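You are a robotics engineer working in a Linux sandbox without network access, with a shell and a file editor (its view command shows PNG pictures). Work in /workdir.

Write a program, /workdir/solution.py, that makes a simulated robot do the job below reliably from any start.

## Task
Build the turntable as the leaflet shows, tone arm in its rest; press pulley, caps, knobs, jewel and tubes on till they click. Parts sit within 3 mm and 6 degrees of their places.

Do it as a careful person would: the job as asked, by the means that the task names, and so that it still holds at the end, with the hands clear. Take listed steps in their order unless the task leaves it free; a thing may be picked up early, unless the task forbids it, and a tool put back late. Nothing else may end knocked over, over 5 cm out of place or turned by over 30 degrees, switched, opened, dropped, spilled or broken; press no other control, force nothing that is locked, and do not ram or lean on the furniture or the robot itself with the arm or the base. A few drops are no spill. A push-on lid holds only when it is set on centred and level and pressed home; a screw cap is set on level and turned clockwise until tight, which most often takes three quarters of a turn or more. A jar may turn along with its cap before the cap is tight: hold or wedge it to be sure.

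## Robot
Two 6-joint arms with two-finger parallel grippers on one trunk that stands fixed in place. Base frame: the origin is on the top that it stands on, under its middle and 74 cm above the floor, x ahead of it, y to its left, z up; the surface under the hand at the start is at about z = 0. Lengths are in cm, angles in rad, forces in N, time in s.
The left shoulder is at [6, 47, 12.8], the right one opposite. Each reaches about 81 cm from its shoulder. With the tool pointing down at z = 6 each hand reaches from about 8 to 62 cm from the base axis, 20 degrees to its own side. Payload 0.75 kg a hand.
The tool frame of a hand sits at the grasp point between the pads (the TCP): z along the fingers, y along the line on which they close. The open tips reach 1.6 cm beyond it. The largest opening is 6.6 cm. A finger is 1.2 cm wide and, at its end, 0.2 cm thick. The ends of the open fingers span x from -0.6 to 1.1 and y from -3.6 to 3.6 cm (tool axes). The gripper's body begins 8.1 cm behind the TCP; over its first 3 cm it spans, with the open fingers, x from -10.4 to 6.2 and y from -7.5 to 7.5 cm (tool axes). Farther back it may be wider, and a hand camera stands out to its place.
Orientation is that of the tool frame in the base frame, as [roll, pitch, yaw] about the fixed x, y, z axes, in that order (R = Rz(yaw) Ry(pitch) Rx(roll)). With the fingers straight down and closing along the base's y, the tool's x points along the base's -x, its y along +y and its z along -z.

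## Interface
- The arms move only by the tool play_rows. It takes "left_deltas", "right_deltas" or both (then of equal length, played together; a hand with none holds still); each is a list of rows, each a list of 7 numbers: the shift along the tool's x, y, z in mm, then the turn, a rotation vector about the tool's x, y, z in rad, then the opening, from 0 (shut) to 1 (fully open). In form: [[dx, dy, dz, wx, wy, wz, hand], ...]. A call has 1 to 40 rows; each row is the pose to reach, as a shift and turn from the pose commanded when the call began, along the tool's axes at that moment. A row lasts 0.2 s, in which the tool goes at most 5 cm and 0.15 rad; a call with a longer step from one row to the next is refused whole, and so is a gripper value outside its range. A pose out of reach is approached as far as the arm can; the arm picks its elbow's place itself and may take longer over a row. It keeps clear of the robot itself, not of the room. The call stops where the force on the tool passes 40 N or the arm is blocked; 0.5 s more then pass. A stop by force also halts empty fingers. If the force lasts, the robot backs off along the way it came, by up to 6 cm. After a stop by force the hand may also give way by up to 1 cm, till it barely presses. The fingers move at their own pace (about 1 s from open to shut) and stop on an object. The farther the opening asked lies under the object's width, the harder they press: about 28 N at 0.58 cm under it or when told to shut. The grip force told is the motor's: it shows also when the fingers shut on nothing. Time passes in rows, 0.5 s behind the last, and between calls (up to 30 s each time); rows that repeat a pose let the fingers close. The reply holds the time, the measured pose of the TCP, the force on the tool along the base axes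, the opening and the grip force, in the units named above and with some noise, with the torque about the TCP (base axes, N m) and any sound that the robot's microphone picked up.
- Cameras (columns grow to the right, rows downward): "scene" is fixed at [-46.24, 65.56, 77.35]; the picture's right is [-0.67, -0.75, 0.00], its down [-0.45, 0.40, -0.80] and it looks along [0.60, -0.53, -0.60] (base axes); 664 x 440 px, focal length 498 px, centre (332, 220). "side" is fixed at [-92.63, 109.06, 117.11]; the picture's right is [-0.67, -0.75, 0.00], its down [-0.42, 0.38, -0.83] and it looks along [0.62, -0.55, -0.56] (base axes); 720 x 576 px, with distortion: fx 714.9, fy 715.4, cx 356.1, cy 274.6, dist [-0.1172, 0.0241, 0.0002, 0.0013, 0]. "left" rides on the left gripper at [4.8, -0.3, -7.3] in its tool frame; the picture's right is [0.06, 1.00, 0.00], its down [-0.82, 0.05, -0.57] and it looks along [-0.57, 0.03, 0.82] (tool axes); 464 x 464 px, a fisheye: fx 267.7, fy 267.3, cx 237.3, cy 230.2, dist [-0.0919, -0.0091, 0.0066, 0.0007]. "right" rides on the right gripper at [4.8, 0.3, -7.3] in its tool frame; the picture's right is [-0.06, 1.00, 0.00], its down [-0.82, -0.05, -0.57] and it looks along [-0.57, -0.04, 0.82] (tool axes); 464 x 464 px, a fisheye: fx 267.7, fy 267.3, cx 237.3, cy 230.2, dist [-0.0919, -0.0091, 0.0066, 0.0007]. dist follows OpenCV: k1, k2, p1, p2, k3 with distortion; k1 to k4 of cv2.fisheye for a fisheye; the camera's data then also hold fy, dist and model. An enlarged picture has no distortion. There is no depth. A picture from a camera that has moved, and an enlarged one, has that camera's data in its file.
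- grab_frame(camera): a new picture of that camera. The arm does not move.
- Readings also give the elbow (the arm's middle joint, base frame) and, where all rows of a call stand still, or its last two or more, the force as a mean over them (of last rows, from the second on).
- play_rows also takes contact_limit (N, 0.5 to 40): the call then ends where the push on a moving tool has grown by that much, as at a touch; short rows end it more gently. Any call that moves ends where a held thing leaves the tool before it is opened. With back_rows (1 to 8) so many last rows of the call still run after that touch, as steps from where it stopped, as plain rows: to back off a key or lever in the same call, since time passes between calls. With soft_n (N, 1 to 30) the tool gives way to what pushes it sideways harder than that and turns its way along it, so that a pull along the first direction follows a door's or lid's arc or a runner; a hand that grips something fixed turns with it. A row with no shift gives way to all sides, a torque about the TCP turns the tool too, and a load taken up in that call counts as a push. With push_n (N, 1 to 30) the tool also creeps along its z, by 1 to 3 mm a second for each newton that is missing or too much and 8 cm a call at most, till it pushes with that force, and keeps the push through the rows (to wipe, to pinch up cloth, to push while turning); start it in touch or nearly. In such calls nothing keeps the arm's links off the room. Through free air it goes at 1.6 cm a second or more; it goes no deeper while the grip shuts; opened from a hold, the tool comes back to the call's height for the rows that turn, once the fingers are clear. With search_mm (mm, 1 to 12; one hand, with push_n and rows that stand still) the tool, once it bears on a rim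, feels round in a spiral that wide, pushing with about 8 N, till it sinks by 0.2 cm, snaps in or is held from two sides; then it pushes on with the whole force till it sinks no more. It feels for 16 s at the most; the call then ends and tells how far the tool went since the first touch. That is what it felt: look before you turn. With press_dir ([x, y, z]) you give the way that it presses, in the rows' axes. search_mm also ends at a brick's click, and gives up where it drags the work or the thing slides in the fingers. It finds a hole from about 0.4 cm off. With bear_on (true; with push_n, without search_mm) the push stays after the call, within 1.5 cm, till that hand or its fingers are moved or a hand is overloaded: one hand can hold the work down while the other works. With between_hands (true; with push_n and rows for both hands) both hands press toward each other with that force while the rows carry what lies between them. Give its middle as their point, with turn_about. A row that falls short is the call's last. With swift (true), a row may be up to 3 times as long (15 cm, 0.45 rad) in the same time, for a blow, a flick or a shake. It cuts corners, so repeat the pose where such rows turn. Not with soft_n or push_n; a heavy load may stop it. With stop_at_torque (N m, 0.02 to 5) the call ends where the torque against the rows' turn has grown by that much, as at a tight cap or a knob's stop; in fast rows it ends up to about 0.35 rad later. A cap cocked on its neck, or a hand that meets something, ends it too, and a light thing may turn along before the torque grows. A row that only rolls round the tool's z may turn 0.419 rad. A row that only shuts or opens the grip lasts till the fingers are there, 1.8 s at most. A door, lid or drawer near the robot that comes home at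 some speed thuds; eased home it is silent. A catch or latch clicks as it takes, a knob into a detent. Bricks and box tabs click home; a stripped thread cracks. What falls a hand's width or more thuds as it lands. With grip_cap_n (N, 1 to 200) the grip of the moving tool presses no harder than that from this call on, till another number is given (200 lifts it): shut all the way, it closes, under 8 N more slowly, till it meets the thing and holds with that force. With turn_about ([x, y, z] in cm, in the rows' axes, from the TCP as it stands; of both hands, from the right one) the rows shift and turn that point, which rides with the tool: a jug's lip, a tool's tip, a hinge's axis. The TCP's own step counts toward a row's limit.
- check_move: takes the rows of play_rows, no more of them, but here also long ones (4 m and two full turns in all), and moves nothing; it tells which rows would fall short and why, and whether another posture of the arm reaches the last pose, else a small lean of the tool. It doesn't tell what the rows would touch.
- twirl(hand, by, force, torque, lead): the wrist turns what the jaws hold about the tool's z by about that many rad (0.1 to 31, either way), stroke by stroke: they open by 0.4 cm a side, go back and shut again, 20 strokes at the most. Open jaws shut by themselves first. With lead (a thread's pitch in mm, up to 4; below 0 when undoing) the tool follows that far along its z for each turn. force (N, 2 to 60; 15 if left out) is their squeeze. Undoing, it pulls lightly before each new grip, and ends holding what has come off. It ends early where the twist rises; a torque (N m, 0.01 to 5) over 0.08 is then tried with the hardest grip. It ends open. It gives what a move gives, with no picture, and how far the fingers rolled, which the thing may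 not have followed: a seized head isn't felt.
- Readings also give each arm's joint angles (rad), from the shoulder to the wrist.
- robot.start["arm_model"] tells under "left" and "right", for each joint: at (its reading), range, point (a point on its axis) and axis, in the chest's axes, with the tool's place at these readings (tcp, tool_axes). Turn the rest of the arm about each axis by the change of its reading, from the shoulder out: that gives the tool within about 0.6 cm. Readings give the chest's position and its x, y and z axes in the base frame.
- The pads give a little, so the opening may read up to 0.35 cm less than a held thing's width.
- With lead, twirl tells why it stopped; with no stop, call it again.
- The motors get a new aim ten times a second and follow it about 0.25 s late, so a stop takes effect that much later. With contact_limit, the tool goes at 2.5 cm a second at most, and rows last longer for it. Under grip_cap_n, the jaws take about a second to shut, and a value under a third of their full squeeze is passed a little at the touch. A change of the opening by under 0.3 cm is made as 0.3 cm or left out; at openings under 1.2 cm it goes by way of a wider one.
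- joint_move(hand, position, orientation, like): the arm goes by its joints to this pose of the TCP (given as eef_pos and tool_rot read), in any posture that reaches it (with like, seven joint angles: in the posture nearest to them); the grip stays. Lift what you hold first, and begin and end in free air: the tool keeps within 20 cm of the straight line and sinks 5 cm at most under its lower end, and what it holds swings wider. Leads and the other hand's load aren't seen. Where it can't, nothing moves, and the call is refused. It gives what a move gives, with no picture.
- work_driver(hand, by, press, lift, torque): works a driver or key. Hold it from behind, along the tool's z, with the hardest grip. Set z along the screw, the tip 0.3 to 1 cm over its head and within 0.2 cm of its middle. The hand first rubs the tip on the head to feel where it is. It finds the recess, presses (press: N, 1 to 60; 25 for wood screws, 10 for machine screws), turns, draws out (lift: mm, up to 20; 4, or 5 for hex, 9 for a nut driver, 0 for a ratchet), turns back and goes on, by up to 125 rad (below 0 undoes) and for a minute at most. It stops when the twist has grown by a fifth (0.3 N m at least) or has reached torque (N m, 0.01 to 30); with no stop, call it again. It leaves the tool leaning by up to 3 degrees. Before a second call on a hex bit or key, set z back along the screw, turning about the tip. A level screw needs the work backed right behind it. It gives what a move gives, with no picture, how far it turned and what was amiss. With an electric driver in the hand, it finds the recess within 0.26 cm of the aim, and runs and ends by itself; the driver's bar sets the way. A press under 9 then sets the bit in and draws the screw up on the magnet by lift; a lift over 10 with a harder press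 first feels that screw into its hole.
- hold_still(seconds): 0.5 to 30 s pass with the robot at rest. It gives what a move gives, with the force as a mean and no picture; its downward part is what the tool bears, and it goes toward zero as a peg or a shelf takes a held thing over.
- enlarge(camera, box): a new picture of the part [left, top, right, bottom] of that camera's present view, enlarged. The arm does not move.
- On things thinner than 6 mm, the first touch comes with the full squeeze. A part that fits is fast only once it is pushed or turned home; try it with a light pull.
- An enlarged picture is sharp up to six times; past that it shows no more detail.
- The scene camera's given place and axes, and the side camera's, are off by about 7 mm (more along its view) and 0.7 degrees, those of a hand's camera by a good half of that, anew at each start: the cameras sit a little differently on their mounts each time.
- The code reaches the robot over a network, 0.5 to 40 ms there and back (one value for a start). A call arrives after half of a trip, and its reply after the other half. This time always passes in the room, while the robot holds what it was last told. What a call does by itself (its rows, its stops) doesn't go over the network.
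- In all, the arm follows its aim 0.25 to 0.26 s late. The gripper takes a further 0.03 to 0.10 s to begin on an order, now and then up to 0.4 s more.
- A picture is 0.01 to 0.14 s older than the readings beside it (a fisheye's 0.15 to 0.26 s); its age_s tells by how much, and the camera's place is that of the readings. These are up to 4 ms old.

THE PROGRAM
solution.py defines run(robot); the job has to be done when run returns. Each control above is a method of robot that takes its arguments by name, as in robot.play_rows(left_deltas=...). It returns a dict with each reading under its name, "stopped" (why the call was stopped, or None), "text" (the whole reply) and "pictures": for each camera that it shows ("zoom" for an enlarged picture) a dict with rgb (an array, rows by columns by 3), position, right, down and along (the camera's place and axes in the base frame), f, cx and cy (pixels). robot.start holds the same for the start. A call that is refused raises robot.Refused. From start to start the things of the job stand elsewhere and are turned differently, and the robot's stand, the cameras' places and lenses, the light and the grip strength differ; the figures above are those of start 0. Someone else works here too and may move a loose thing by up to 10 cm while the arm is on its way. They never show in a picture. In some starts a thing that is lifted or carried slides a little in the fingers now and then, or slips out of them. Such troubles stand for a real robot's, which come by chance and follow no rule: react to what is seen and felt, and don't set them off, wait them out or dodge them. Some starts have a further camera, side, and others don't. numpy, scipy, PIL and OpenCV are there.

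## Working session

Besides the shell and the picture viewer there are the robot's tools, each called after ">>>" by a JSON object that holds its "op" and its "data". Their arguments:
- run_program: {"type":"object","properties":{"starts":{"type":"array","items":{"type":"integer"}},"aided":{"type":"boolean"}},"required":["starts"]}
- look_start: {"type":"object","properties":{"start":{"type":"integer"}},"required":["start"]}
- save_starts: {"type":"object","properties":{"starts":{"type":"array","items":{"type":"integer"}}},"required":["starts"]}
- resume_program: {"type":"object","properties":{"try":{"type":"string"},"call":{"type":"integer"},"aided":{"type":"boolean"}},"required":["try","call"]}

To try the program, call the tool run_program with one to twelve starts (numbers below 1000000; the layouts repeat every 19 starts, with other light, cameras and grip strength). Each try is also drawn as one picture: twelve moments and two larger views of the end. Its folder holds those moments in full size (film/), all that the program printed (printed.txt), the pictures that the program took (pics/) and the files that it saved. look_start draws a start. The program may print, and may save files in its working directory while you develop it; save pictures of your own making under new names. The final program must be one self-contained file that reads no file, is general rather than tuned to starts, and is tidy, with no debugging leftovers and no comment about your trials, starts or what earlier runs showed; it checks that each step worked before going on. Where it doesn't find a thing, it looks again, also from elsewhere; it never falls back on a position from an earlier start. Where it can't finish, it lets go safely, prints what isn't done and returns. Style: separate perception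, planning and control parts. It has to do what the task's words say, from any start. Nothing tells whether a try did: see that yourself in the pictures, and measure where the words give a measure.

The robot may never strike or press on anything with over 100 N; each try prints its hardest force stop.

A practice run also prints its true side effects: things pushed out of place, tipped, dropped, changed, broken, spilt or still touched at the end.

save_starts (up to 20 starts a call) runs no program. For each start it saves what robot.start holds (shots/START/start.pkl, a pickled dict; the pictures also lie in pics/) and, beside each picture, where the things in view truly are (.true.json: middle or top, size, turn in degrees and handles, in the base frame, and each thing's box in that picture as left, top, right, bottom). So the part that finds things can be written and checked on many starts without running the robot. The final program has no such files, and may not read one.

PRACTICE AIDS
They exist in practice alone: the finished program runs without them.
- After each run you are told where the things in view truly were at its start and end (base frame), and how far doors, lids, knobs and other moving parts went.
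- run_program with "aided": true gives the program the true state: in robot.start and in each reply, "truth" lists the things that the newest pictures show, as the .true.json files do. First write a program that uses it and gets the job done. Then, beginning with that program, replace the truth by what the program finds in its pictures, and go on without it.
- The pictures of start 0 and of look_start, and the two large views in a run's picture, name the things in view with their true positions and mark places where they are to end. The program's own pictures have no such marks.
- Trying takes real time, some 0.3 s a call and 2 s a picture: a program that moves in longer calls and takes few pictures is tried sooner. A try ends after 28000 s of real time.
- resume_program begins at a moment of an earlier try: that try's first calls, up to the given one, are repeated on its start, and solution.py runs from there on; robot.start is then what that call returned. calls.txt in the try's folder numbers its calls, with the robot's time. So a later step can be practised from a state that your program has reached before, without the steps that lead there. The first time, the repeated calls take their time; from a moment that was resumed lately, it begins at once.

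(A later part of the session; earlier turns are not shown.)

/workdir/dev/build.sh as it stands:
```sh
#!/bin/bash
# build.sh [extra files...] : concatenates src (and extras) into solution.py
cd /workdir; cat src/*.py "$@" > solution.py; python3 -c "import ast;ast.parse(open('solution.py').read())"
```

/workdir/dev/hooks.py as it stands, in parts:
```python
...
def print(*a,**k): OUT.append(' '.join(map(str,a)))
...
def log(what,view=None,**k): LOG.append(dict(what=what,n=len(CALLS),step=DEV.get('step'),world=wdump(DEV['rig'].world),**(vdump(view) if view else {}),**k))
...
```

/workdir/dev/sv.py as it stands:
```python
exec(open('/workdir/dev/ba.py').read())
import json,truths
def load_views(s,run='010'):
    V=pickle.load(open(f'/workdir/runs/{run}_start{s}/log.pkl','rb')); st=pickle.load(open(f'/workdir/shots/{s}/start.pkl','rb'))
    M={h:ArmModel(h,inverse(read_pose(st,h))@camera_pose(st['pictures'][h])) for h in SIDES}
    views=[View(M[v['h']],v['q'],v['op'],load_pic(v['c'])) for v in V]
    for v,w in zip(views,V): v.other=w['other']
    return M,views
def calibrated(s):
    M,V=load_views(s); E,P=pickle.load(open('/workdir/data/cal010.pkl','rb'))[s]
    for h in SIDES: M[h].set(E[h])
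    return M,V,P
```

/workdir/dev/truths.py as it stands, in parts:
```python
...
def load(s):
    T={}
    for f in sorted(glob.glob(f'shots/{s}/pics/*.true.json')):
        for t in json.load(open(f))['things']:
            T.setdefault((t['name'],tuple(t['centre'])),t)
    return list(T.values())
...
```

```bash
cd /workdir && cat src/30_picture* src/38_view*
```

```text
# =============================================================================
# Perception: pictures, and fitting known shapes to their edges
# =============================================================================

PIXEL_ORIGIN = -0.5
FISHEYE_RADIUS = 250.0
EDGE_NOISE, EDGE_HALF = 1.5, 5.0     # slopes of colour that count as no edge, and as half a clear one


def values_at(image, pixels):
    """An image's values at an array of pixels with two leading dimensions."""
    return cv2.remap(image, np.asarray(pixels, np.float32), None, cv2.INTER_LINEAR, borderMode=cv2.BORDER_REPLICATE)


class Picture:
    """One picture with its lens. Points are given in the camera's frame (right, down, along)."""

    def __init__(self, data):
        self.rgb = np.asarray(data["rgb"], np.float32)
        self.size = np.array(self.rgb.shape[1::-1])
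        self.focal = np.array([data["f"], data.get("fy", data["f"])])
        self.centre = np.array([data["cx"], data["cy"]]) + PIXEL_ORIGIN
        self.fisheye = np.array(data["dist"]) if data.get("model") == "fisheye" else None
        self.smooth = cv2.GaussianBlur(self.rgb, (0, 0), 0.9)
        self.evened = self.smooth * np.float32(np.clip(140 / (np.percentile(self.rgb, 75) + 1), 0.8, 2.2))
        self._edge_maps = {}

    def project(self, points):
        if self.fisheye is None:
            return points[..., :2] / np.maximum(points[..., 2:], 1e-3) * self.focal + self.centre
        radial = np.linalg.norm(points[..., :2], axis=-1, keepdims=True) + 1e-12
        return points[..., :2] / radial * self.bend(np.arctan2(radial, points[..., 2:])) * self.focal + self.centre

    def bend(self, angle):
        k, a = self.fisheye, angle * angle
        return angle * (1 + a * (k[0] + a * (k[1] + a * (k[2] + a * k[3]))))

    def rays(self, pixels):
        """Unit directions through the given pixels."""
        flat = (np.asarray(pixels, float) - self.centre) / self.focal
        if self.fisheye is None:
            return unit(np.concatenate([flat, np.ones_like(flat[..., :1])], -1))
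        table = np.linspace(0, 1.6, 400)
        angle = np.interp(np.linalg.norm(flat, axis=-1, keepdims=True), self.bend(table), table)
        return np.concatenate([unit(flat) * np.sin(angle), np.cos(angle)], -1)

    def grid(self, stride=1):
        """Unit directions through every `stride`-th pixel."""
        u, v = (np.arange(0, size, stride) + (stride - 1) / 2 for size in self.size)
        return self.rays(np.stack(np.meshgrid(u, v), -1))

    def shows(self, points, margin=3.0):
        pixels = self.project(points)
        inside = np.all((pixels > margin) & (pixels < self.size - 1 - margin), -1) & (points[..., 2] > 0.5)
        if self.fisheye is not None:
            inside &= np.linalg.norm(pixels - self.centre, axis=-1) < FISHEYE_RADIUS - margin
        return inside

    def scale(self, point):
        """Pixels per cm at a point."""
        return self.focal[0] / (np.linalg.norm(point) if self.fisheye is not None else max(point[2], 1.0))

    def trace(self, points, tangents):
        """Pixels of edge points, and the edges' normals in the picture."""
        pixels = self.project(points)
        along = unit(self.project(points + 1e-3 * tangents) - pixels)
        return pixels, np.stack([-along[..., 1], along[..., 0]], -1)

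    def find_edges(self, pixels, normals, reach):
        """For each point, the offset along its normal of the likeliest edge, and that edge's clarity (0 to 1)."""
        steps = np.arange(-reach - 1.5, reach + 1.51, 0.5)
        across = pixels[:, None] + steps[:, None] * normals[:, None]
        aside = np.stack([normals[:, 1], -normals[:, 0]], 1)[:, None] * 1.5
        left, middle, right = (values_at(self.evened, across + side * aside) for side in (-1, 0, 1))
        profile = (left + middle + right) / 3
        slope = np.linalg.norm(profile[:, 2:] - profile[:, :-2], axis=2)
        askew = np.linalg.norm(right - left, axis=2)[:, 2:-2] / 3
        before, here, after = slope[:, :-2], slope[:, 1:-1], slope[:, 2:]
        strength = np.maximum(here - 1.5 * askew - EDGE_NOISE, 0) * ((here >= before) & (here > after))
        clarity = strength / (strength + EDGE_HALF)
        best = np.argmax(clarity * np.exp(-0.8 * (steps[2:-2] / reach) ** 2), axis=1)
        before, here, after, clarity = (a[np.arange(len(best)), best] for a in (before, here, after, clarity))
        fine = 0.25 * (before - after) / np.minimum(before - 2 * here + after, -1e-6)
        return steps[2:-2][best] + np.clip(fine, -0.25, 0.25), clarity

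    def edge_maps(self, slack):
        """For each of eight edge directions, how clearly such an edge lies within `slack` pixels of each pixel."""
        if slack not in self._edge_maps:
            gx, gy = (cv2.Sobel(self.evened, cv2.CV_32F, *order, scale=1 / 8) for order in ((1, 0), (0, 1)))
            xx, xy, yy = (gx * gx).sum(2), (gx * gy).sum(2), (gy * gy).sum(2)
            maps = []
            for angle in np.arange(8) * math.pi / 8:
                c, s = math.cos(angle), math.sin(angle)
                across, along = (np.sqrt(np.maximum(a * a * xx + 2 * a * b * xy + b * b * yy, 0))
                                 for a, b in ((c, s), (-s, c)))
                strength = np.maximum(across - 1.5 * along - EDGE_NOISE, 0)
                clarity = cv2.dilate(strength / (strength + EDGE_HALF), np.ones((2 * slack + 1,) * 2))
                maps.append(cv2.GaussianBlur(clarity, (0, 0), 0.5 + 0.5 * slack))
            self._edge_maps[slack] = maps
        return self._edge_maps[slack]


def showing(picture, T, points, screens):
    """Which points of a thing that stands at T are in the picture and not behind the screens.

    `screens` lists (solids, pose) of other things that may stand in the way.
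    """
    keep = picture.shows(apply(T, points))
    for others, at in screens:
        keep[keep] = ~hidden_by(others, inverse(at)[:3, 3], apply(inverse(at) @ T, points[keep]))
    return keep


def edges_in(picture, solids, T, screens=(), pitch=4.0, most=900):
    """The edge points and tangents of `solids` (in their own frame) that show when they stand at T."""
    nearest = min((apply(T, solid.centre) for solid in solids), key=np.linalg.norm)
    points, tangents = visible_edges(solids, inverse(T)[:3, 3], max(pitch / picture.scale(nearest), 0.02))
    keep = np.flatnonzero(showing(picture, T, points, screens))
    keep = keep[np.unique(np.linspace(0, len(keep) - 1, min(most, len(keep))).astype(int))]
    return points[keep], tangents[keep]


def sweep(picture, solids, T, reach, screens=(), slack=1, marks=()):
    """Slide the outline of `solids` over the picture by up to `reach` pixels. Returns the best score and pose.

    `marks` pairs further points of the solids with maps that tell how well each pixel suits them.
    """
    points, tangents = edges_in(picture, solids, T, screens, most=300)
    if len(points) < 10:
        return 0.0, T
    pixels, normals = picture.trace(apply(T, points), tangents @ T[:3, :3].T)
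    bins = np.round(np.arctan2(normals[:, 1], normals[:, 0]) * 8 / math.pi).astype(int) % 8
    maps, reach = picture.edge_maps(slack), int(reach)
    scores = summed_windows([maps[k] for k in bins], pixels, reach)
    if marks:
        spots, suits = zip(*marks)
        scores = (scores + summed_windows(suits, picture.project(apply(T, spots)), reach)) / 2
    v, u = np.unravel_index(np.argmax(scores), scores.shape)
    middle = pixels.mean(0)
    turn = turn_between(*picture.rays([middle, middle + [u - reach, v - reach]]))
    return float(scores[v, u]), pose(rotation=turn) @ T


def summed_windows(maps, pixels, reach):
    """The mean of the square windows about each pixel in its map."""
    total, side = np.zeros((2 * reach + 1,) * 2, np.float32), 2 * reach + 1
    for image, (u, v) in zip(maps, np.round(pixels).astype(int) - reach):
        window = image[max(v, 0):max(v + side, 0), max(u, 0):max(u + side, 0)]
        total[max(-v, 0):, max(-u, 0):][:window.shape[0], :window.shape[1]] += window
    return total / len(pixels)


@dataclass
class Fit:
    pose: np.ndarray          # of the thing, in the camera's frame
    information: np.ndarray   # what the edges alone tell about nudges of that pose
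    support: float            # how clearly the expected edges were found, 0 to 1
    count: int                # edge points that were looked for


def fit_edges(pictures, solids, start, prior, screens=(), reaches=(8, 5, 3, 2, 2), expected=None):
    """Move `solids` from pose `start` till their edges lie on those of the pictures (all from one viewpoint).

    `prior` is the information matrix that holds the pose near `expected`.
    """
    T, expected = start, start if expected is None else expected
    information, support, count = np.zeros((6, 6)), 0.0, 0
    for reach in reaches:
        found = []
        for picture in pictures:
            points, tangents = edges_in(picture, solids, T, screens)
            if len(points) > 5:
                pixels, normals = picture.trace(apply(T, points), tangents @ T[:3, :3].T)
                offsets, clarity = picture.find_edges(pixels, normals, reach)
                found.append((picture, points, normals, (pixels * normals).sum(1) + offsets, clarity))
        if not found:
            return Fit(T, np.zeros((6, 6)), 0.0, 0)

        def misses(at):
            return np.concatenate([(p.project(apply(at, points)) * normals).sum(1) - levels
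                                   for p, points, normals, levels, _ in found])

        clarity = np.concatenate([entry[4] for entry in found])
        miss = misses(T)
        slopes = np.stack([(misses(nudged(T, step)) - miss) / 1e-4 for step in 1e-4 * np.eye(6)], 1)
        pull, step = difference(expected, T), np.zeros(6)
        for width in (0.6 * reach, 0.4 * reach, 0.3 * reach, 0.25 * reach):
            weights = clarity ** 2 / (1 + ((miss + slopes @ step) / width) ** 2) ** 2 / (0.75 * reach) ** 2
            information = slopes.T @ (weights[:, None] * slopes)
            step = np.linalg.solve(information + prior, prior @ pull - slopes.T @ (weights * miss))
        T = nudged(T, step)
        support, count = float(np.mean(clarity * np.exp(-((miss + slopes @ step) / 1.2) ** 2))), len(miss)
    return Fit(T, information, support, count)


# =============================================================================
# Perception: what a hand camera sees of the table
# =============================================================================

TABLE_SPREAD = np.array([0.1, 0.1, 0.7], np.float32)     # how far the table's hue strays from place to place


def hue(rgb):
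    """Red and blue against green, and the brightness, all on a log scale."""
    level = np.log(rgb + 6.0)
    return np.stack([level[..., 0] - level[..., 1], level[..., 2] - level[..., 1], level.mean(-1)], -1)


def disc(radius):
    return cv2.getStructuringElement(cv2.MORPH_ELLIPSE, (2 * int(radius) + 1,) * 2)


def widened(mask, radius):
    return cv2.dilate(mask.astype(np.uint8), disc(radius)) > 0


def plane_hits(eye, rays, height=0.0):
    """Where rays meet a level plane; those that do not are cut off far away."""
    return eye + rays * ((height - eye[2]) / np.minimum(rays[..., 2:], -0.02))


def inside(points, area, margin=0.0):
    (x0, x1), (y0, y1) = area
    x, y = points[..., 0], points[..., 1]
    return (x > x0 + margin) & (x < x1 - margin) & (y > y0 + margin) & (y < y1 - margin)


class View:
    """The full picture of a hand's camera, with the arm's readings at that time."""

    def __init__(self, model, read, opening, picture):
        self.model, self.read, self.opening, self.picture = model, read, opening, picture

    @property
    def side(self):
        return self.model.side

    @property
    def camera(self):
        return self.model.camera_at(self.read)

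    @property
    def hand(self):
        """The hand, as a screen in the camera's way."""
        return fingers(round(self.opening, 2)) + HAND_BODY[:1], inverse(self.model.camera)

    def screens(self, solids):
        """The hand and some solids of the base frame, as screens."""
        return [self.hand, (solids, inverse(self.camera))]

    def table_hits(self, stride=1, height=0.0):
        """The points of the table behind a grid of pixels."""
        camera = self.camera
        return plane_hits(camera[:3, 3], self.picture.grid(stride) @ camera[:3, :3].T, height)

    def covered(self, solids, margin):
        """The pixels where any of the solids (in the base frame) show, widened by `margin` pixels."""
        hits = self.table_hits(2)
        mask = hidden_by(solids, self.camera[:3, 3], hits.reshape(-1, 3)).reshape(hits.shape[:2])
        return widened(cv2.resize(mask.astype(np.uint8) * 255, tuple(self.picture.size)) > 127, margin)

    def clear(self):
        """The pixels that look past the hand."""
        solids, at = self.hand
        return self.picture.shows(10 * self.picture.grid(), 0.0) & ~self.covered(moved(solids, self.camera @ at), 7)

    def table_hue(self):
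        """For each pixel, the hue that the bare table has thereabouts."""
        hues = hue(self.picture.smooth)
        bare = self.clear & inside(self.table_hits(), TABLE_AREA, 4.0)
        green = hues[bare & (hues[..., 0] < 0.05) & (hues[..., 1] < -0.08)]
        usual = np.median(green, 0) if len(green) else np.array([-0.15, -0.3, 4.6], np.float32)
        for width in (2.0, 1.0, 0.8):
            near = green[np.linalg.norm((green - usual) / TABLE_SPREAD, axis=1) < width]
            usual = near.mean(0) if len(near) else usual
        local = usual
        for _ in range(2):
            weight = ~widened(~bare | (np.linalg.norm((hues - local) / TABLE_SPREAD, axis=2) > 1), 2)
            weight = np.dstack([weight] * 3).astype(np.float32)
            total, share = (cv2.GaussianBlur(image, (0, 0), 14) for image in (hues * weight, weight))
            local = (total + 0.01 * usual) / (share + 0.01)
        return local

    def hues(self, picture):
        """The hues of the full picture, or of an enlarged part of it, against that of the table."""
        return hue(picture.smooth) - values_at(self.table_hue, self.picture.project(picture.grid()))

    def odd(self):
        """The pixels that do not look like the bare table."""
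        return np.linalg.norm(self.hues(self.picture) / TABLE_SPREAD, axis=2) > 1

    def sample(self, image, points, camera=None):
        """An image of the full picture's size at a grid of points in the base frame; 0 where it shows none."""
        local = apply(inverse(self.camera if camera is None else camera), points)
        pixels = np.where(self.picture.shows(local)[..., None], self.picture.project(local), -10.0)
        return cv2.remap(image.astype(np.float32), pixels.astype(np.float32), None, cv2.INTER_LINEAR)


def level_grid(area, cell, height=0.0):
    """Points of a level plane, in rows along x and columns along y."""
    x, y = (np.arange(low, high, cell) for low, high in area)
    return np.stack(np.broadcast_arrays(x[:, None], y[None, :], height), -1)


def best_placing(votes, grid, pattern, yaws):
    """The score and pose at which `pattern(x, y)` gathers most votes on a level grid."""
    cell = grid[1, 0, 0] - grid[0, 0, 0]
    x, y = np.meshgrid(*[np.arange(-26.0, 26.01, cell)] * 2, indexing="ij")
    placings = []
    for yaw in yaws:
        c, s = math.cos(yaw), math.sin(yaw)
        scores = cv2.filter2D(votes, -1, pattern(x * c + y * s, y * c - x * s), borderType=cv2.BORDER_CONSTANT)
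        best = np.unravel_index(np.argmax(scores), scores.shape)
        placings.append((scores[best] * cell ** 2, pose(grid[best], rot_z(yaw))))
    return max(placings, key=lambda placing: placing[0])


def sight_fingers(view, pictures):
    """Where the fingertips show: the tool's pose in the camera's frame."""
    solids, expected = fingers(round(view.opening, 2))[:2], inverse(view.model.camera)
    start = sweep(pictures[0], solids, expected, 0.9 * pictures[0].scale(expected[:3, 3]), slack=3)[1]
    start = pose(start[:3, 3], expected[:3, :3])
    return fit_edges(pictures, solids, start, firmness(0.35, 0.35), reaches=(12, 8, 5, 3, 2, 2), expected=expected)


def on_table(plinth):
    """A sighted pose of the plinth, set level on the table."""
    return pose((*plinth[:2, 3], DECK_HEIGHT), rot_z(yaw_of(plinth)))


def sight_plinth(view, solids, plinth, doubt, screens=()):
    """Fit the plinth near the pose `plinth`, which may be off by `doubt` cm."""
    picture, screens = view.picture, [view.hand, *screens]
    expected = inverse(view.camera) @ plinth
    pixels = doubt * picture.scale(expected[:3, 3])
    starts = [expected @ pose(rotation=rot_z(turn)) for turn in np.radians([0, -3, 3, -6, 6]) if abs(turn) < 0.04 * doubt]
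    swept = sorted((sweep(picture, solids, start, pixels, screens, slack=3) for start in starts), key=lambda s: -s[0])
    fits = [fit_edges([picture], solids, start, firmness(doubt, 1.5 * doubt), screens, (10, 8, 6, 4, 3, 2, 2))
            for _, start in swept[:2]]
    return max(fits, key=lambda fit: fit.support)


def sight_seat(view, solids, plinth, seat, screens):
    """Fit the plinth from close by, where it is already known within a few millimetres. Returns its pose and the fit."""
    local = pose((*seat.place, 0.0))
    solids, back = moved(solids, inverse(local)), inverse(view.camera)
    expected = back @ plinth @ local
    prior = in_axes(back[:3, :3], firmness((0.7, 0.7, 0.15), (0.3, 0.3, 1.5)))
    start = sweep(view.picture, solids, expected, 1.2 * view.picture.scale(expected[:3, 3]), screens, slack=3)[1]
    fits = [fit_edges([view.picture], solids, at, prior, screens, (10, 7, 5, 3, 2, 2), expected) for at in (start, expected)]
    fit = max(fits, key=lambda fit: fit.support)
    return view.camera @ fit.pose @ inverse(local), fit


def discover_plinth(view, solids):
    """Look for the plinth's wooden deck anywhere on the table. Returns the best fit."""
    def deck(x, y):
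        out = np.maximum(np.abs(x) - 17, np.abs(y) - 11)
        return (out < 0) - 0.5 * ((out > 0) & (out < 4))

    grid = level_grid(((-6.0, 66.0), (-50.0, 50.0)), 0.5, DECK_HEIGHT)
    wood = np.where(view.hues(view.picture)[..., 0] > 0.45, 1.0, -1.0 * ~view.odd)
    at = best_placing(view.sample(wood * view.clear, grid), grid, deck, np.radians(np.arange(0, 180, 4)))[1]
    return max((sight_plinth(view, solids, at @ pose(rotation=rot_z(turn)), 3.0) for turn in (0, math.pi)),
               key=lambda fit: fit.support)


def map_table(world, views):
    """Sets how far the table reaches and where the leaflet stands, from where these views show bare table."""
    def stand_foot(x, y):
        beside = np.maximum(-x, np.abs(y) - 21)
        return (x < 6) * ((beside < 0) - 1.0 * ((beside > 0) & (beside < 3)))

    grid = level_grid(TABLE_AREA, 0.5)
    bare, odd = np.zeros(grid.shape[:2], bool), np.zeros(grid.shape[:2], bool)
    for view in views:
        steep = unit(view.camera[:3, 3] - grid)[..., 2] > 0.45
        open_to_view = view.clear & ~view.covered(world.things(), 4)
        bare |= steep & (view.sample(open_to_view & ~view.odd, grid) > 0.9)
        odd |= steep & (view.sample(open_to_view & view.odd, grid) > 0.9)
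    bare = cv2.morphologyEx(bare.astype(np.uint8), cv2.MORPH_OPEN, disc(3)) > 0
    world.table = tuple((min(low, seen.min(initial=0.0)), max(high, seen.max(initial=0.0)))
                        for (low, high), seen in zip(SAFE_AREA, grid[bare].T))
    votes = np.where(bare, -1.0, odd) * inside(grid, ((38.0, world.table[0][1] - 2), world.table[1]))
    score, at = best_placing(votes.astype(np.float32), grid, stand_foot, np.radians(np.arange(-12, 12.1, 1.0)))
    if score > 280:
        world.stand = LEAFLET_STAND.moved(at)
```

```bash
cd /workdir && cat > /tmp/fh.py <<'EOF'
DEV['until']=0
import faulthandler
_fh=open('fault.txt','w'); faulthandler.enable(_fh); faulthandler.dump_traceback_later(240,repeat=True,file=_fh)
EOF
cp /tmp/fh.py dev/fh.py; dev/build.sh dev/hooks.py dev/fh.py; ls runs/033_start21; tail -5 runs/033_start21/calls.txt
python3 - <<'EOF'
import pickle,numpy as np
np.set_printoptions(suppress=True,linewidth=200)
C=pickle.load(open('/workdir/runs/033_start34/calls.pkl','rb'))
for i in range(344,360):
    c=C[i]; print(i+1,c['name'],c.get('phase'),c.get('time_s'),c.get('side'),*[np.degrees(c[k]).round(0) for k in('read','aim2') if c.get(k) is not None],c.get('op'),(c.get('stopped') or '')[:80],c.get('heard'))
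EOF
```

```text
calls.txt
film.png
printed.txt
solution.py
47 138.4 s play_rows
48 138.4 s grab_frame
49 138.8 s enlarge
50 139.5 s enlarge
51 140.4 s enlarge
345 grab_frame insert None None None  None
346 play_rows None 753.0 right [  9. -20. 103.   2.  96.   4.] [  8. -21. 102.   2.  97.   4.] 2.85  None
347 check_move None None None None  None
348 play_rows pick 757.8 right [ -5.  47.  59.  -1. 113.  -1.] [ -5.  46.  59.  -1. 113.  -1.] 3.27  None
349 grab_frame pick None None None  None
350 play_rows pick 761.2 right [ -5.  50.  61.  -1. 109.  -1.] [ -4.  49.  61.  -1. 109.  -1.] 3.27  None
351 play_rows pick 762.6 right [ -5.  50.  61.  -1. 109.  -1.] [ -4.  49.  60.  -1. 109.  -1.] 3.27  None
352 play_rows pick 763.9 right [ -5.  50.  60.  -1. 109.  -1.] [ -4.  49.  60.  -1. 109.  -1.] 1.94  None
353 play_rows pick 764.9 right [ -5.  50.  60.  -1. 109.  -1.] [ -4.  49.  60.  -1. 109.  -1.] 1.94  None
354 play_rows insert 768.5 right [ -5.  43.  51.  -2. 125.  -2.] [ 87.  16. 108. -64.  43. 105.] 1.94  None
355 joint_move insert 771.9 right [ 87.  16. 108. -63.  43. 105.] 1.98  None
356 play_rows insert 773.2 right [ 86.  16. 108. -63.  43. 105.] [ 86.  16. 107. -64.  44. 105.] 1.98  None
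357 grab_frame insert None None None  None
358 play_rows insert 776.4 right [ 88.  17. 108. -66.  44. 109.] [ 88.  17. 107. -67.  44. 109.] 1.94  None
359 play_rows insert 777.7 right [ 88.  18. 108. -66.  43. 108.] [ 87.  17. 107. -66.  43. 108.] 1.94  None
360 play_rows insert 778.9 right [ 87.  18. 108. -66.  44. 108.] [ 87.  17. 107. -66.  44. 108.] 1.94  None
```

```bash
cd /workdir && grep -h "! short" runs/0*/dev.txt | cut -c1-260 | sort | uniq | head -20; grep -v believe runs/033_start30/dev.txt | cut -c1-200 | sed -n '1,400p' | grep -E "^[0-9]|trying|search|  !|jump|Stopped|move|Not done" | head -120
```

```text
   ! short 354 insert as far as the arm can: row 6 (row 6: joint 5 at its end (1 is at the shoulder); short by 1.2 cm and 0.0 rad) | right joints allow a turn about the tool's z of: [2.967, -2.967] | chest position: [-0.0, 0.0
   ! short 375 pick ached as far as the arm can: row 6 (row 6: the arm would meet the robot's body; short by 0.8 cm and 0.0 rad) | right joints allow a turn about the tool's z of: [0.0, -1.222] | chest position: [-0.01, 0.0,
   ! short 376 pick ached as far as the arm can: row 2 (row 2: the arm would meet the robot's body; short by 0.3 cm and 0.0 rad) | right joints allow a turn about the tool's z of: [0.0, -1.222] | chest position: [-0.01, 0.0,
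   ! short 486 insert  far as the arm can: row 12 (row 12: joint 5 at its end (1 is at the shoulder); short by 0.4 cm and 0.017 rad) | right joints allow a turn about the tool's z of: [2.967, -2.967] | chest position: [-0.01, 
 search survey 20 -> [] calls 61
0 motor call 63
 move  left 0 0 up seat [29.45, 44.65, 2.24] cost 1.14 cpu 2
1 motor pulley call 86
 move  right 0 0 up relay [9.09, -19.7, 0.66] cost 2.21 cpu 1
 move  left 0 0 up seat [25.98, -0.04, 5.25] cost 1.11 cpu 0
2 idler wheel call 131
 move  left 0 0 up seat [5.42, 26.39, 0.5] cost 1.17 cpu 0
3 thrust bearing call 148
 move  left 0 0 up seat [29.83, 62.15, 0.59] cost 1.14 cpu 0
4 drive drum call 170
 move  left 0 0 up seat [16.23, 23.68, 1.29] cost 1.01 cpu 0
5 idler cap call 188
 move  right 0 0 up relay [48.53, -19.38, 0.53] cost 2.99 cpu 3
   jump right 199 [0.28, -0.28, -0.6, -0.03, 0.38, 0.08]
 move  left 0 0 up seat [26.05, 0.09, 5.13] cost 1.57 cpu 1
6 lamp jewel call 223
 move  right 0 12 up seat [9.7, -24.86, 0.7] cost 1.67 cpu 1
7 knob call 399
 move  left 0 -12 up seat [8.27, -4.73, 0.84] cost 1.24 cpu 2
8 knob call 420
 move  right 0 0 up seat [20.02, -30.6, 0.86] cost 1.01 cpu 0
9 knob call 453
 move  right 0 0 up seat [47.15, -36.73, 0.75] cost 1.04 cpu 0
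10 capacitor call 470
 move  left 0 12 up seat [10.28, -10.44, 1.97] cost 1.18 cpu 0
11 tube call 491
 move  right 0 50 ly seat [30.21, -36.3, 1.1] cost 3.57 cpu 4
12 tube call 519
 move  right 0 58 ly seat [20.56, -16.45, 1.09] cost 4.22 cpu 4
tube: it does not go onto its seat; trying again
 move  right 0 58 ly seat [20.47, -17.15, 1.09] cost 4.17 cpu 4
13 tube call 607
 move  right 0 -58 ly seat [16.09, -2.13, 1.09] cost 4.36 cpu 2
14 platter call 625
 move  left 0 0 up seat [45.26, 43.55, 1.58] cost 1.01 cpu 0
15 spindle cap call 647
 move  right 0 0 up relay [42.21, -19.45, 0.66] cost 2.27 cpu 1
   jump right 658 [0.16, -0.52, -0.2, 0.01, -0.18, -0.17]
 move  left 0 0 up seat [15.01, 7.05, 0.68] cost 1.13 cpu 0
16 arm rest call 695
 move  right 0 12 up seat [13.86, -14.9, 2.91] cost 1.18 cpu 0
17 arm pillar call 772
 move  right 0 12 up seat [27.86, -23.69, 2.91] cost 1.19 cpu 0
   ! 779 insert stopped in row 8 (right hand): the held thing left the tool; the commanded pose is now the None
arm pillar: the right hand does not hold the part; trying again
   jump right 782 [0.03, -0.55, -0.58, -0.13, 0.25, 0.06]
 search find_again ['arm pillar'] -> [] calls 15
 move  right 0 -35 ly seat [27.3, -27.35, 1.3] cost 4.38 cpu 10
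 search find_again ['arm pillar'] -> [] calls 11
 move  right 0 -35 ly seat [27.33, -27.34, 1.3] cost 4.38 cpu 8
 search find_again ['arm pillar'] -> [] calls 11
 move  right 0 -35 ly seat [27.31, -27.34, 1.3] cost 4.38 cpu 8
 search search_deck ['arm pillar'] -> ['arm pillar'] calls 22
 search find_again ['arm pillar'] -> [] calls 45
 move  right 0 -35 ly seat [27.3, -27.37, 1.3] cost 4.38 cpu 17
 search search_deck ['arm pillar'] -> ['arm pillar'] calls 30
 search search_deck ['arm pillar'] -> ['arm pillar'] calls 25
 search search_deck ['arm pillar'] -> ['arm pillar'] calls 31
 search find_again ['arm pillar'] -> ['arm pillar'] calls 202
 search search_deck ['arm pillar'] -> ['arm pillar'] calls 27
 search find_again ['arm pillar'] -> [] calls 62
 move  right 0 -35 ly seat [26.15, -28.02, 1.3] cost 4.77 cpu 95
 search search_deck ['arm pillar'] -> ['arm pillar'] calls 24
 search find_again ['arm pillar'] -> [] calls 76
 move  right 0 -35 ly seat [25.95, -28.55, 1.35] cost 4.78 cpu 33
 search search_deck ['arm pillar'] -> ['arm pillar'] calls 32
 search find_again ['arm pillar'] -> [] calls 49
 move  right 0 -35 ly seat [27.29, -27.41, 1.3] cost 4.38 cpu 20
 search search_deck ['arm pillar'] -> ['arm pillar'] calls 22
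 search find_again ['arm pillar'] -> [] calls 72
 move  right 0 -35 ly seat [25.98, -28.49, 1.35] cost 4.78 cpu 34
 search search_deck ['arm pillar'] -> ['arm pillar'] calls 31
 search search_deck ['arm pillar'] -> ['arm pillar'] calls 42
 search search_deck ['arm pillar'] -> ['arm pillar'] calls 26
 search find_again ['arm pillar'] -> ['arm pillar'] calls 206
 search search_deck ['arm pillar'] -> ['arm pillar'] calls 34
 search find_again ['arm pillar'] -> [] calls 70
 move  right 0 -35 ly seat [26.19, -28.0, 1.31] cost 4.76 cpu 89
 search find_again ['arm pillar'] -> [] calls 11
 move  right 0 -35 ly seat [27.34, -27.32, 1.29] cost 4.38 cpu 6
 search find_again ['arm pillar'] -> [] calls 11
 move  right 0 -35 ly seat [27.26, -27.38, 1.3] cost 4.38 cpu 6
 search find_again ['arm pillar'] -> [] calls 11
 move  right 0 -35 ly seat [27.29, -27.37, 1.3] cost 4.38 cpu 6
 search search_deck ['arm pillar'] -> ['arm pillar'] calls 30
 search search_deck ['arm pillar'] -> ['arm pillar'] calls 32
 search search_deck ['arm pillar'] -> ['arm pillar'] calls 31
 search find_again ['arm pillar'] -> ['arm pillar'] calls 220
 search search_deck ['arm pillar'] -> ['arm pillar'] calls 34
 search find_again ['arm pillar'] -> [] calls 69
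 move  right 0 -35 ly seat [26.13, -27.97, 1.31] cost 4.76 cpu 81
18 tone arm call 1984
 move  right -90 40 up relay [34.32, -13.6, 1.54] cost 5.25 cpu 0
Stopped: the tone arm cannot be reached.
Not done: tone arm, counterweight
```

>>> {"op": "run_program", "data": {"starts": [21]}}

```text
start 21: the program ran to its end; ended at 202 s after 71 calls; force stops 0; side effects: none; picture: runs/034_start21/film.png
truly, at the start (base frame, cm): turntable plinth middle [31.1, -3.8, 5.5], turned -91.0 degrees; motor middle [16.2, 38.2, 2.3], turned 115.0 degrees; idler wheel middle [30.5, 29.4, 0.5], turned 177.0 degrees; thrust bearing middle [17.0, 27.1, 0.6], turned 73.0 degrees; drive drum middle [29.9, 49.8, 1.3], turned -73.0 degrees; platter middle [44.4, 30.3, 1.9], turned -6.0 degrees; counterweight middle [13.4, -3.9, 0.7], turned -110.0 degrees; arm rest middle [33.7, -53.2, 2.9], turned -1.0 degrees; arm pillar middle [19.6, -28.1, 2.9], turned 175.0 degrees; capacitor middle [22.5, -34.9, 1.9], turned -19.0 degrees; tone arm middle [34.2, -24.4, 1.6], turned -91.0 degrees; motor pulley middle [31.7, -38.0, 0.7], turned -148.0 degrees; idler cap middle [36.3, -44.9, 0.6], turned -105.0 degrees; spindle cap middle [37.7, -40.7, 0.7], turned 90.0 degrees; lamp jewel middle [30.2, -46.5, 0.7], turned -111.0 degrees; plain knob middle [38.2, -31.0, 0.9], turned 41.0 degrees
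truly, at the end (base frame, cm): turntable plinth middle [31.1, -3.8, 5.5], turned -91.0 degrees; motor middle [16.2, 38.2, 2.3], turned 115.0 degrees; idler wheel middle [30.5, 29.4, 0.5], turned 177.0 degrees; thrust bearing middle [17.0, 27.1, 0.6], turned 73.0 degrees; drive drum middle [29.9, 49.8, 1.3], turned -73.0 degrees; platter middle [44.4, 30.3, 1.9], turned -6.0 degrees; counterweight middle [13.4, -3.9, 0.7], turned -110.0 degrees; arm rest middle [33.7, -53.2, 2.9], turned -1.0 degrees; arm pillar middle [19.6, -28.1, 2.9], turned 175.0 degrees; capacitor middle [22.5, -34.9, 1.9], turned -19.0 degrees; tone arm middle [34.2, -24.4, 1.6], turned -91.0 degrees; motor pulley middle [31.7, -38.0, 0.7], turned -148.0 degrees; idler cap middle [36.3, -44.9, 0.6], turned -105.0 degrees; spindle cap middle [37.7, -40.7, 0.7], turned 90.0 degrees; lamp jewel middle [30.2, -46.5, 0.7], turned -111.0 degrees; plain knob middle [38.2, -31.0, 0.9], turned 41.0 degrees
Not done: motor, motor pulley, idler wheel, thrust bearing, drive drum, idler cap, lamp jewel, knob, knob, knob, capacitor, tube, tube, tube, platter,
```

```bash
cd /workdir && sed -n 45,56p runs/034_start21/calls.txt; cat runs/034_start21/dev.txt | cut -c1-200; cat runs/034_start21/fault.txt | head; cat runs/033_start21/printed.txt; ls -la --time-style=full-iso runs/033_start*/calls.txt | awk '{print $7,$9}'; sed -n '/^6 lamp/,/^7 knob/p' runs/033_start30/dev.txt | cut -c1-220 | head -50; tail -12 runs/033_start30/dev.txt | cut -c1-200
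```

```text
45 130.1 s enlarge
46 131.0 s enlarge
47 131.5 s enlarge
48 141.2 s play_rows
49 142.7 s play_rows
50 142.7 s grab_frame
51 143.0 s enlarge
52 143.7 s enlarge
53 144.4 s enlarge
54 152.2 s play_rows
55 159.3 s play_rows
56 159.3 s grab_frame
 search survey 20 -> [] calls 68
Stopped: dev stop.
Not done: motor, motor pulley, idler wheel, thrust bearing, drive drum, idler cap, lamp jewel, knob, knob, knob, capacitor, tube, tube, tube, platter, spindle cap, arm rest, arm pillar, tone arm, coun
00:00:00.000000000 runs/033_start21/calls.txt
00:00:00.000000000 runs/033_start22/calls.txt
00:00:00.000000000 runs/033_start24/calls.txt
00:00:00.000000000 runs/033_start26/calls.txt
00:00:00.000000000 runs/033_start28/calls.txt
00:00:00.000000000 runs/033_start29/calls.txt
00:00:00.000000000 runs/033_start30/calls.txt
00:00:00.000000000 runs/033_start31/calls.txt
00:00:00.000000000 runs/033_start32/calls.txt
00:00:00.000000000 runs/033_start33/calls.txt
00:00:00.000000000 runs/033_start34/calls.txt
00:00:00.000000000 runs/033_start35/calls.txt
6 lamp jewel call 223
 move  right 0 12 up seat [9.7, -24.86, 0.7] cost 1.67 cpu 1
 hover 0.54 [9.91, -25.23, 0.69]
 held 0.13 [0.02, -0.01, 0.0] [-0.0, -0.0, 0.0]
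 down [0.01, 0.03, 1.15] [1.12, 1.12] [0.07, 0.03]
 held 0.1 [0.02, -0.01, 0.0] [-0.0, 0.0, 0.0]
 down [0.07, 0.01, 1.15] [0.93, 0.92] [0.03, 0.29]
 held 0.09 [0.04, 0.0, 0.01] [0.0, -0.0, -0.0]
 down [-0.05, -0.02, 1.07] [0.49, 0.48, 0.48] [-0.15, -0.01]
 held 0.08 [0.03, 0.0, 0.01] [0.0, -0.0, -0.0]
 down [0.02, -0.01, 1.05] [0.93, 0.5, 0.47, 0.47, 0.48, 0.47, 0.47, 0.47, 0.47, 0.47, 0.47, 0.47, 0.47, 0.47, 0.47, 0.47, 0.47, 0.47, 0.47, 0.47, 0.47, 0.47, 0.47, 0.47, 0.47, 0.47, 0.47, 0.46, 0.46, 0.46, 0.46, 0.46, 0.
 press -1,0,5 (-26,6,44)  -3,-5,6 (-26,6,44)  -1,2,14 (-25,6,45)  -2,0,17 (-24,4,44)  -3,-10,0 (-27,5,45)  
 after 0.46 0.02 [-0.01, 0.0, 0.04] [0.0, -1.0, 0.0]
 poke Poke(side='left', hold=None, tilt=0)
 press 2,-3,7 (2,1,1) snap 0,0,0 (3,1,2)  CLICK
7 knob call 399
 search find_again ['arm pillar'] -> [] calls 69
 move  right 0 -35 ly seat [26.13, -27.97, 1.31] cost 4.76 cpu 81
 hover 0.26 [26.86, -27.89, 1.37]
 held 0.58 [0.09, -0.17, -0.09] [-0.0, 0.0, -0.0]
 down [-0.08, 0.04, 2.49] [1.52, 0.09] [-0.02, 0.01]
 press 0,0,1 (-2,1,9)  1,3,10 (-2,2,6)  -3,-6,-1 (-6,-4,13)  
 after 0.41 0.14 [-0.01, -0.0, 0.08] [0.0, -1.0, -0.0]
18 tone arm call 1984
 move  right -90 40 up relay [34.32, -13.6, 1.54] cost 5.25 cpu 0
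 hover 0.55 [33.47, -13.58, 1.55]
Stopped: the tone arm cannot be reached.
Not done: tone arm, counterweight
```

```bash
cd /workdir && for f in runs/0*/dev.txt; do grep -A1 "left the tool" $f | tr '\n' ' ' | cut -c1-220 | sed "s|^|$f |" | sed 's/the held thing left the tool; the commanded pose is now the//'; done | grep . ; ls runs | wc -l; ls runs/*/log.pkl | wc -l; cat dev/rl.py
```

```text
runs/015_start3/dev.txt    ! 88 insert stopped in row 8 (left hand):   None motor: the left hand does not hold the part; trying again --    ! 1352 put_down stopped in row 7 (right hand)
runs/015_start6/dev.txt    ! 97 insert stopped in row 6 (left hand):   None motor: the left hand does not hold the part; trying again --    ! 479 put_down stopped in row 11 (right hand)
runs/017_start3/dev.txt    ! 90 insert stopped in row 5 (left hand):   None motor: the left hand does not hold the part; trying again 
runs/019_start14/dev.txt    ! 79 insert stopped in row 6 (left hand):   None motor: the left hand does not hold the part; trying again --    ! 92 insert stopped in row 6 (left hand): the
runs/019_start5/dev.txt    ! 558 insert stopped in row 7 (right hand):  None arm pillar: the right hand does not hold the part; trying again 
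runs/033_start29/dev.txt    ! 458 insert stopped in row 8 (right hand):  None arm pillar: the right hand does not hold the part; trying again 
runs/033_start30/dev.txt    ! 779 insert stopped in row 8 (right hand):  None arm pillar: the right hand does not hold the part; trying again 
80
70
exec(open('/workdir/dev/sv.py').read())
KN={k.name:k for k in KINDS}
def load_log(run,s): return pickle.load(open(f'/workdir/runs/{run:03d}_start{s}/log.pkl','rb'))
def mkworld(d):
    W=World(); W.plinth=d['plinth']; W.stand=Block(d['stand']); W.table=d['table']; W.loose=[Part(KN[n],p) for n,p in d['loose']]; W.filled=[STEPS[i] for i in d['filled']]; return W
_vc={}
def mkview(l):
    d=l['view']
    if id(d) not in _vc:
        m=ArmModel(d['h'],d['nominal']); _vc[id(d)]=(d,View(m,d['q'],d['op'],load_pic(d['c'])))
    v=_vc[id(d)][1]; v.model.set(l['errors']); return v
def scenery(v,W,without=None):
    o=SIDES[v.side=='left']; return W.furniture()+BASE_PLATES+W.things(without)+whole_arm(o,parking(o))+arm_links(v.side,v.model.true_joints(v.read))[:2]
def mkclose(l):
    v=mkview(l); W=mkworld(l['world']); return Closeup(v,load_pic(l['zoom']),scenery(v,W)),W
def tdist(s,name,c):
    L=[np.array(t['centre'])-c for t in truths.load(s%19) if name in t['name']]
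    return min(L,key=np.linalg.norm) if L else None
```

```bash
cd /workdir && python3 - <<'EOF'
import pickle,numpy as np,glob
S=pickle.load(open(sorted(glob.glob('shots/*/start.pkl'))[0],'rb'))
m=S['arm_model']['right']
print({k:(v if k!='joints' else [j['range'] for j in v]) for k,v in m.items() if k=='joints'} or m)
EOF
cat dev/plantest.py; cat dev/sv.py | head -30; cat src/35_cal* | head -45; grep -B3 -A6 "short 486" runs/0*/dev.txt | cut -c1-200
```

```text
{'at': [1.06936, 0.38153, 0.0, 0.96098, -0.0007, 1.82177, 1.06308], 'range': [[-3.05433, 3.05433], [-1.81514, 1.22173], [0.0, 0.0], [0.03491, 3.10669], [-3.05433, 3.05433], [-1.8326, 2.19911], [-3.05433, 3.05433]], 'point': [[6.0, -47.0, -4.8], [6.0, -47.0, 0.0], [6.0, -47.0, 0.0], [14.03, -32.36, 25.63], [23.39, -15.28, 30.16], [28.07, -6.74, 32.42], [27.97, -6.95, 21.95]], 'axis': [[0.0, 0.0, 1.0], [-0.8769, 0.4807, 0.0], [0.0, 0.0, 0.0], [-0.8769, 0.4807, 0.0], [0.4683, 0.8541, 0.2264], [-0.8768, 0.4809, -0.0006], [-0.0103, -0.02, -0.9997]], 'slides': [False, False, False, False, False, False, False], 'tcp': [27.88, -7.14, 12.45], 'tool_axes': [[-0.9999, -0.0052, 0.0096], [-0.0054, 0.9998, -0.02], [-0.0095, -0.02, -0.9998]]}
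exec(open('/workdir/dev/rl.py').read())
import sys,time
def plan_all(W,verbose=True):
    for seat in STEPS:
        if seat in W.filled: continue
        t=time.time(); out=[]
        for _ in range(8):
            m=next_move(W,seat,lambda *a:True,collections.Counter())
            if not m: print('NONE',seat.kind.name,[p.centre.round(1) for p in W.loose if p.kind is seat.kind]); break
            out.append(('' if m.part.kind is seat.kind else '['+m.part.kind.name+']')+f'{m.grip.side[0]}{m.grip.tilt}{"*"*(m.grip.hold.frame is not None)}({m.cost:.1f})')
            W.loose.remove(m.part)
            if m.seat: break
            W.loose.append(Part(m.part.kind,m.place@inverse(m.pick)@m.part.pose)); out[-1]+=str(W.loose[-1].centre.round())
        W.filled.append(seat)
        if verbose: print(seat.kind.name[:9],'>'.join(out),f'{time.time()-t:.0f}s',end=' | ')
    print()
def top(W,s=6):
    im=np.full((82*s,160*s,3),255,np.uint8); px=lambda p:np.stack([(80-p[:,1])*s,(76-p[:,0])*s],1).astype(np.int32)
    for so in W.furniture()+BASE_PLATES+W.things():
        cv2.polylines(im,[cv2.convexHull(px(so.surface(0.5 if so.slim else 2)))],True,(0,0,0),1)
    return im
if __name__=='__main__' and len(sys.argv)>2:
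    for s in map(int,sys.argv[2:]):
        W=mkworld([l for l in load_log(int(sys.argv[1]),s) if l['what']=='step'][0]['world']); W.table=(W.table[0],(W.table[1][0],max(68,W.table[1][1]))); cv2.imwrite(f'/tmp/top{s}.png',top(W)); print(s,W.plinth[:2,3],np.degrees(yaw_of(W.plinth))); plan_all(W)
exec(open('/workdir/dev/ba.py').read())
import json,truths
def load_views(s,run='010'):
    V=pickle.load(open(f'/workdir/runs/{run}_start{s}/log.pkl','rb')); st=pickle.load(open(f'/workdir/shots/{s}/start.pkl','rb'))
    M={h:ArmModel(h,inverse(read_pose(st,h))@camera_pose(st['pictures'][h])) for h in SIDES}
    views=[View(M[v['h']],v['q'],v['op'],load_pic(v['c'])) for v in V]
    for v,w in zip(views,V): v.other=w['other']
    return M,views
def calibrated(s):
    M,V=load_views(s); E,P=pickle.load(open('/workdir/data/cal010.pkl','rb'))[s]
    for h in SIDES: M[h].set(E[h])
    return M,V,P
# =============================================================================
# Perception: calibrating the joints' zeros and the hand cameras on the plinth
# =============================================================================

def firmness(shift, turn):
    """The information matrix of a pose known within `shift` cm and `turn` degrees (one value or three each)."""
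    return np.diag(np.concatenate([np.broadcast_to(shift, 3), np.radians(np.broadcast_to(turn, 3))]) ** -2.0)


def in_axes(rotation, information):
    """An information matrix re-expressed in the frame where its own axes are the columns of `rotation`."""
    turn = np.kron(np.eye(2), rotation)
    return turn @ information @ turn.T


def camera_pose(data):
    axes = np.stack([data["right"], data["down"], data["along"]], 1)
    return pose(data["position"], Rotation.from_matrix(axes).as_matrix())


def read_pose(reply, side):
    return pose(reply[f"{side}_eef_pos"], Rotation.from_euler("xyz", reply[f"{side}_tool_rot"]).as_matrix())


class ArmModel:
    """What turns an arm's readings into true poses: the joints' zero errors and the camera's place on the hand."""

    def __init__(self, side, nominal_camera):
        self.side = side
        self.nominal_camera = nominal_camera
        self.set(np.zeros(12))

    def set(self, errors):
        self.errors = errors
        self.camera = nudged(self.nominal_camera, errors[6:])

    def true_joints(self, read):
        return read + self.errors[:6]

    def read_joints(self, true):
        return true - self.errors[:6]

    def camera_at(self, read):
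        return tool_pose(self.side, self.true_joints(read)) @ self.camera

runs/019_start17/dev.txt-17 arm pillar call 480
runs/019_start17/dev.txt- move  right 0 -12 up seat [15.04, -34.34, 2.87] cost 1.26 cpu 0
runs/019_start17/dev.txt- hover 0.71 [15.4, -34.38, 2.9]
runs/019_start17/dev.txt:   ! short 486 insert  far as the arm can: row 12 (row 12: joint 5 at its end (1 is at the shoulder); short by 0.4 cm and 0.017 rad) | right joints allow a turn about the tool
runs/019_start17/dev.txt-   jump right 487 [-1.96, 63.24, -40.67, 11.46, -41.14, 118.85]
runs/019_start17/dev.txt- held 0.61 [-0.03, -0.02, -0.06] [-0.0, 0.0, -0.0]
runs/019_start17/dev.txt- down [-0.1, -0.08, 2.5] [1.6, 0.58, 0.24] [0.03, -0.01]
runs/019_start17/dev.txt- press -2,-2,2 (3,-1,24)  -6,-5,3 (5,-2,3)  -5,-7,-3 (4,-4,14)  
runs/019_start17/dev.txt- after 0.54 0.01 [0.0, -0.01, 0.11] [1.0, 0.0, 0.0]
runs/019_start17/dev.txt-18 tone arm call 503
```

```bash
cd /workdir && python3 - <<'EOF'
import pickle,numpy as np,glob
np.set_printoptions(suppress=True,linewidth=200,precision=1)
E={}
for f in sorted(glob.glob('runs/0*/log.pkl')):
    r,s=f.split('/')[1].split('_start')
    if int(r)<15 or s in E: continue
    try: L=pickle.load(open(f,'rb'))
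    except Exception: continue
    l=[l for l in L if l['what']=='step']
    if l: E[s]=[l[0]['state']['arms'][h]['errors'][:6] for h in('left','right')]
A=np.degrees(np.concatenate(list(E.values()))); print(len(A)); print(A.min(0),A.max(0),A.std(0)); print(np.sort(A[:,4]))
EOF
```

```text
54
[-2.2 -0.9 -1.  -4.1 -3.6 -4. ] [1.9 0.7 0.6 4.5 2.6 6.8] [0.9 0.3 0.3 2.1 1.2 2.6]
[-3.6 -2.3 -2.2 -1.9 -1.8 -1.6 -1.3 -1.3 -1.1 -1.  -1.  -1.  -1.  -1.  -0.9 -0.7 -0.5 -0.4 -0.2 -0.   0.   0.   0.   0.1  0.4  0.4  0.4  0.5  0.5  0.5  0.5  0.5  0.5  0.6  0.6  0.6  0.6  0.6  0.6
  0.7  0.7  0.7  0.8  0.8  0.9  1.2  1.3  1.4  1.5  1.7  1.7  2.4  2.4  2.6]
```

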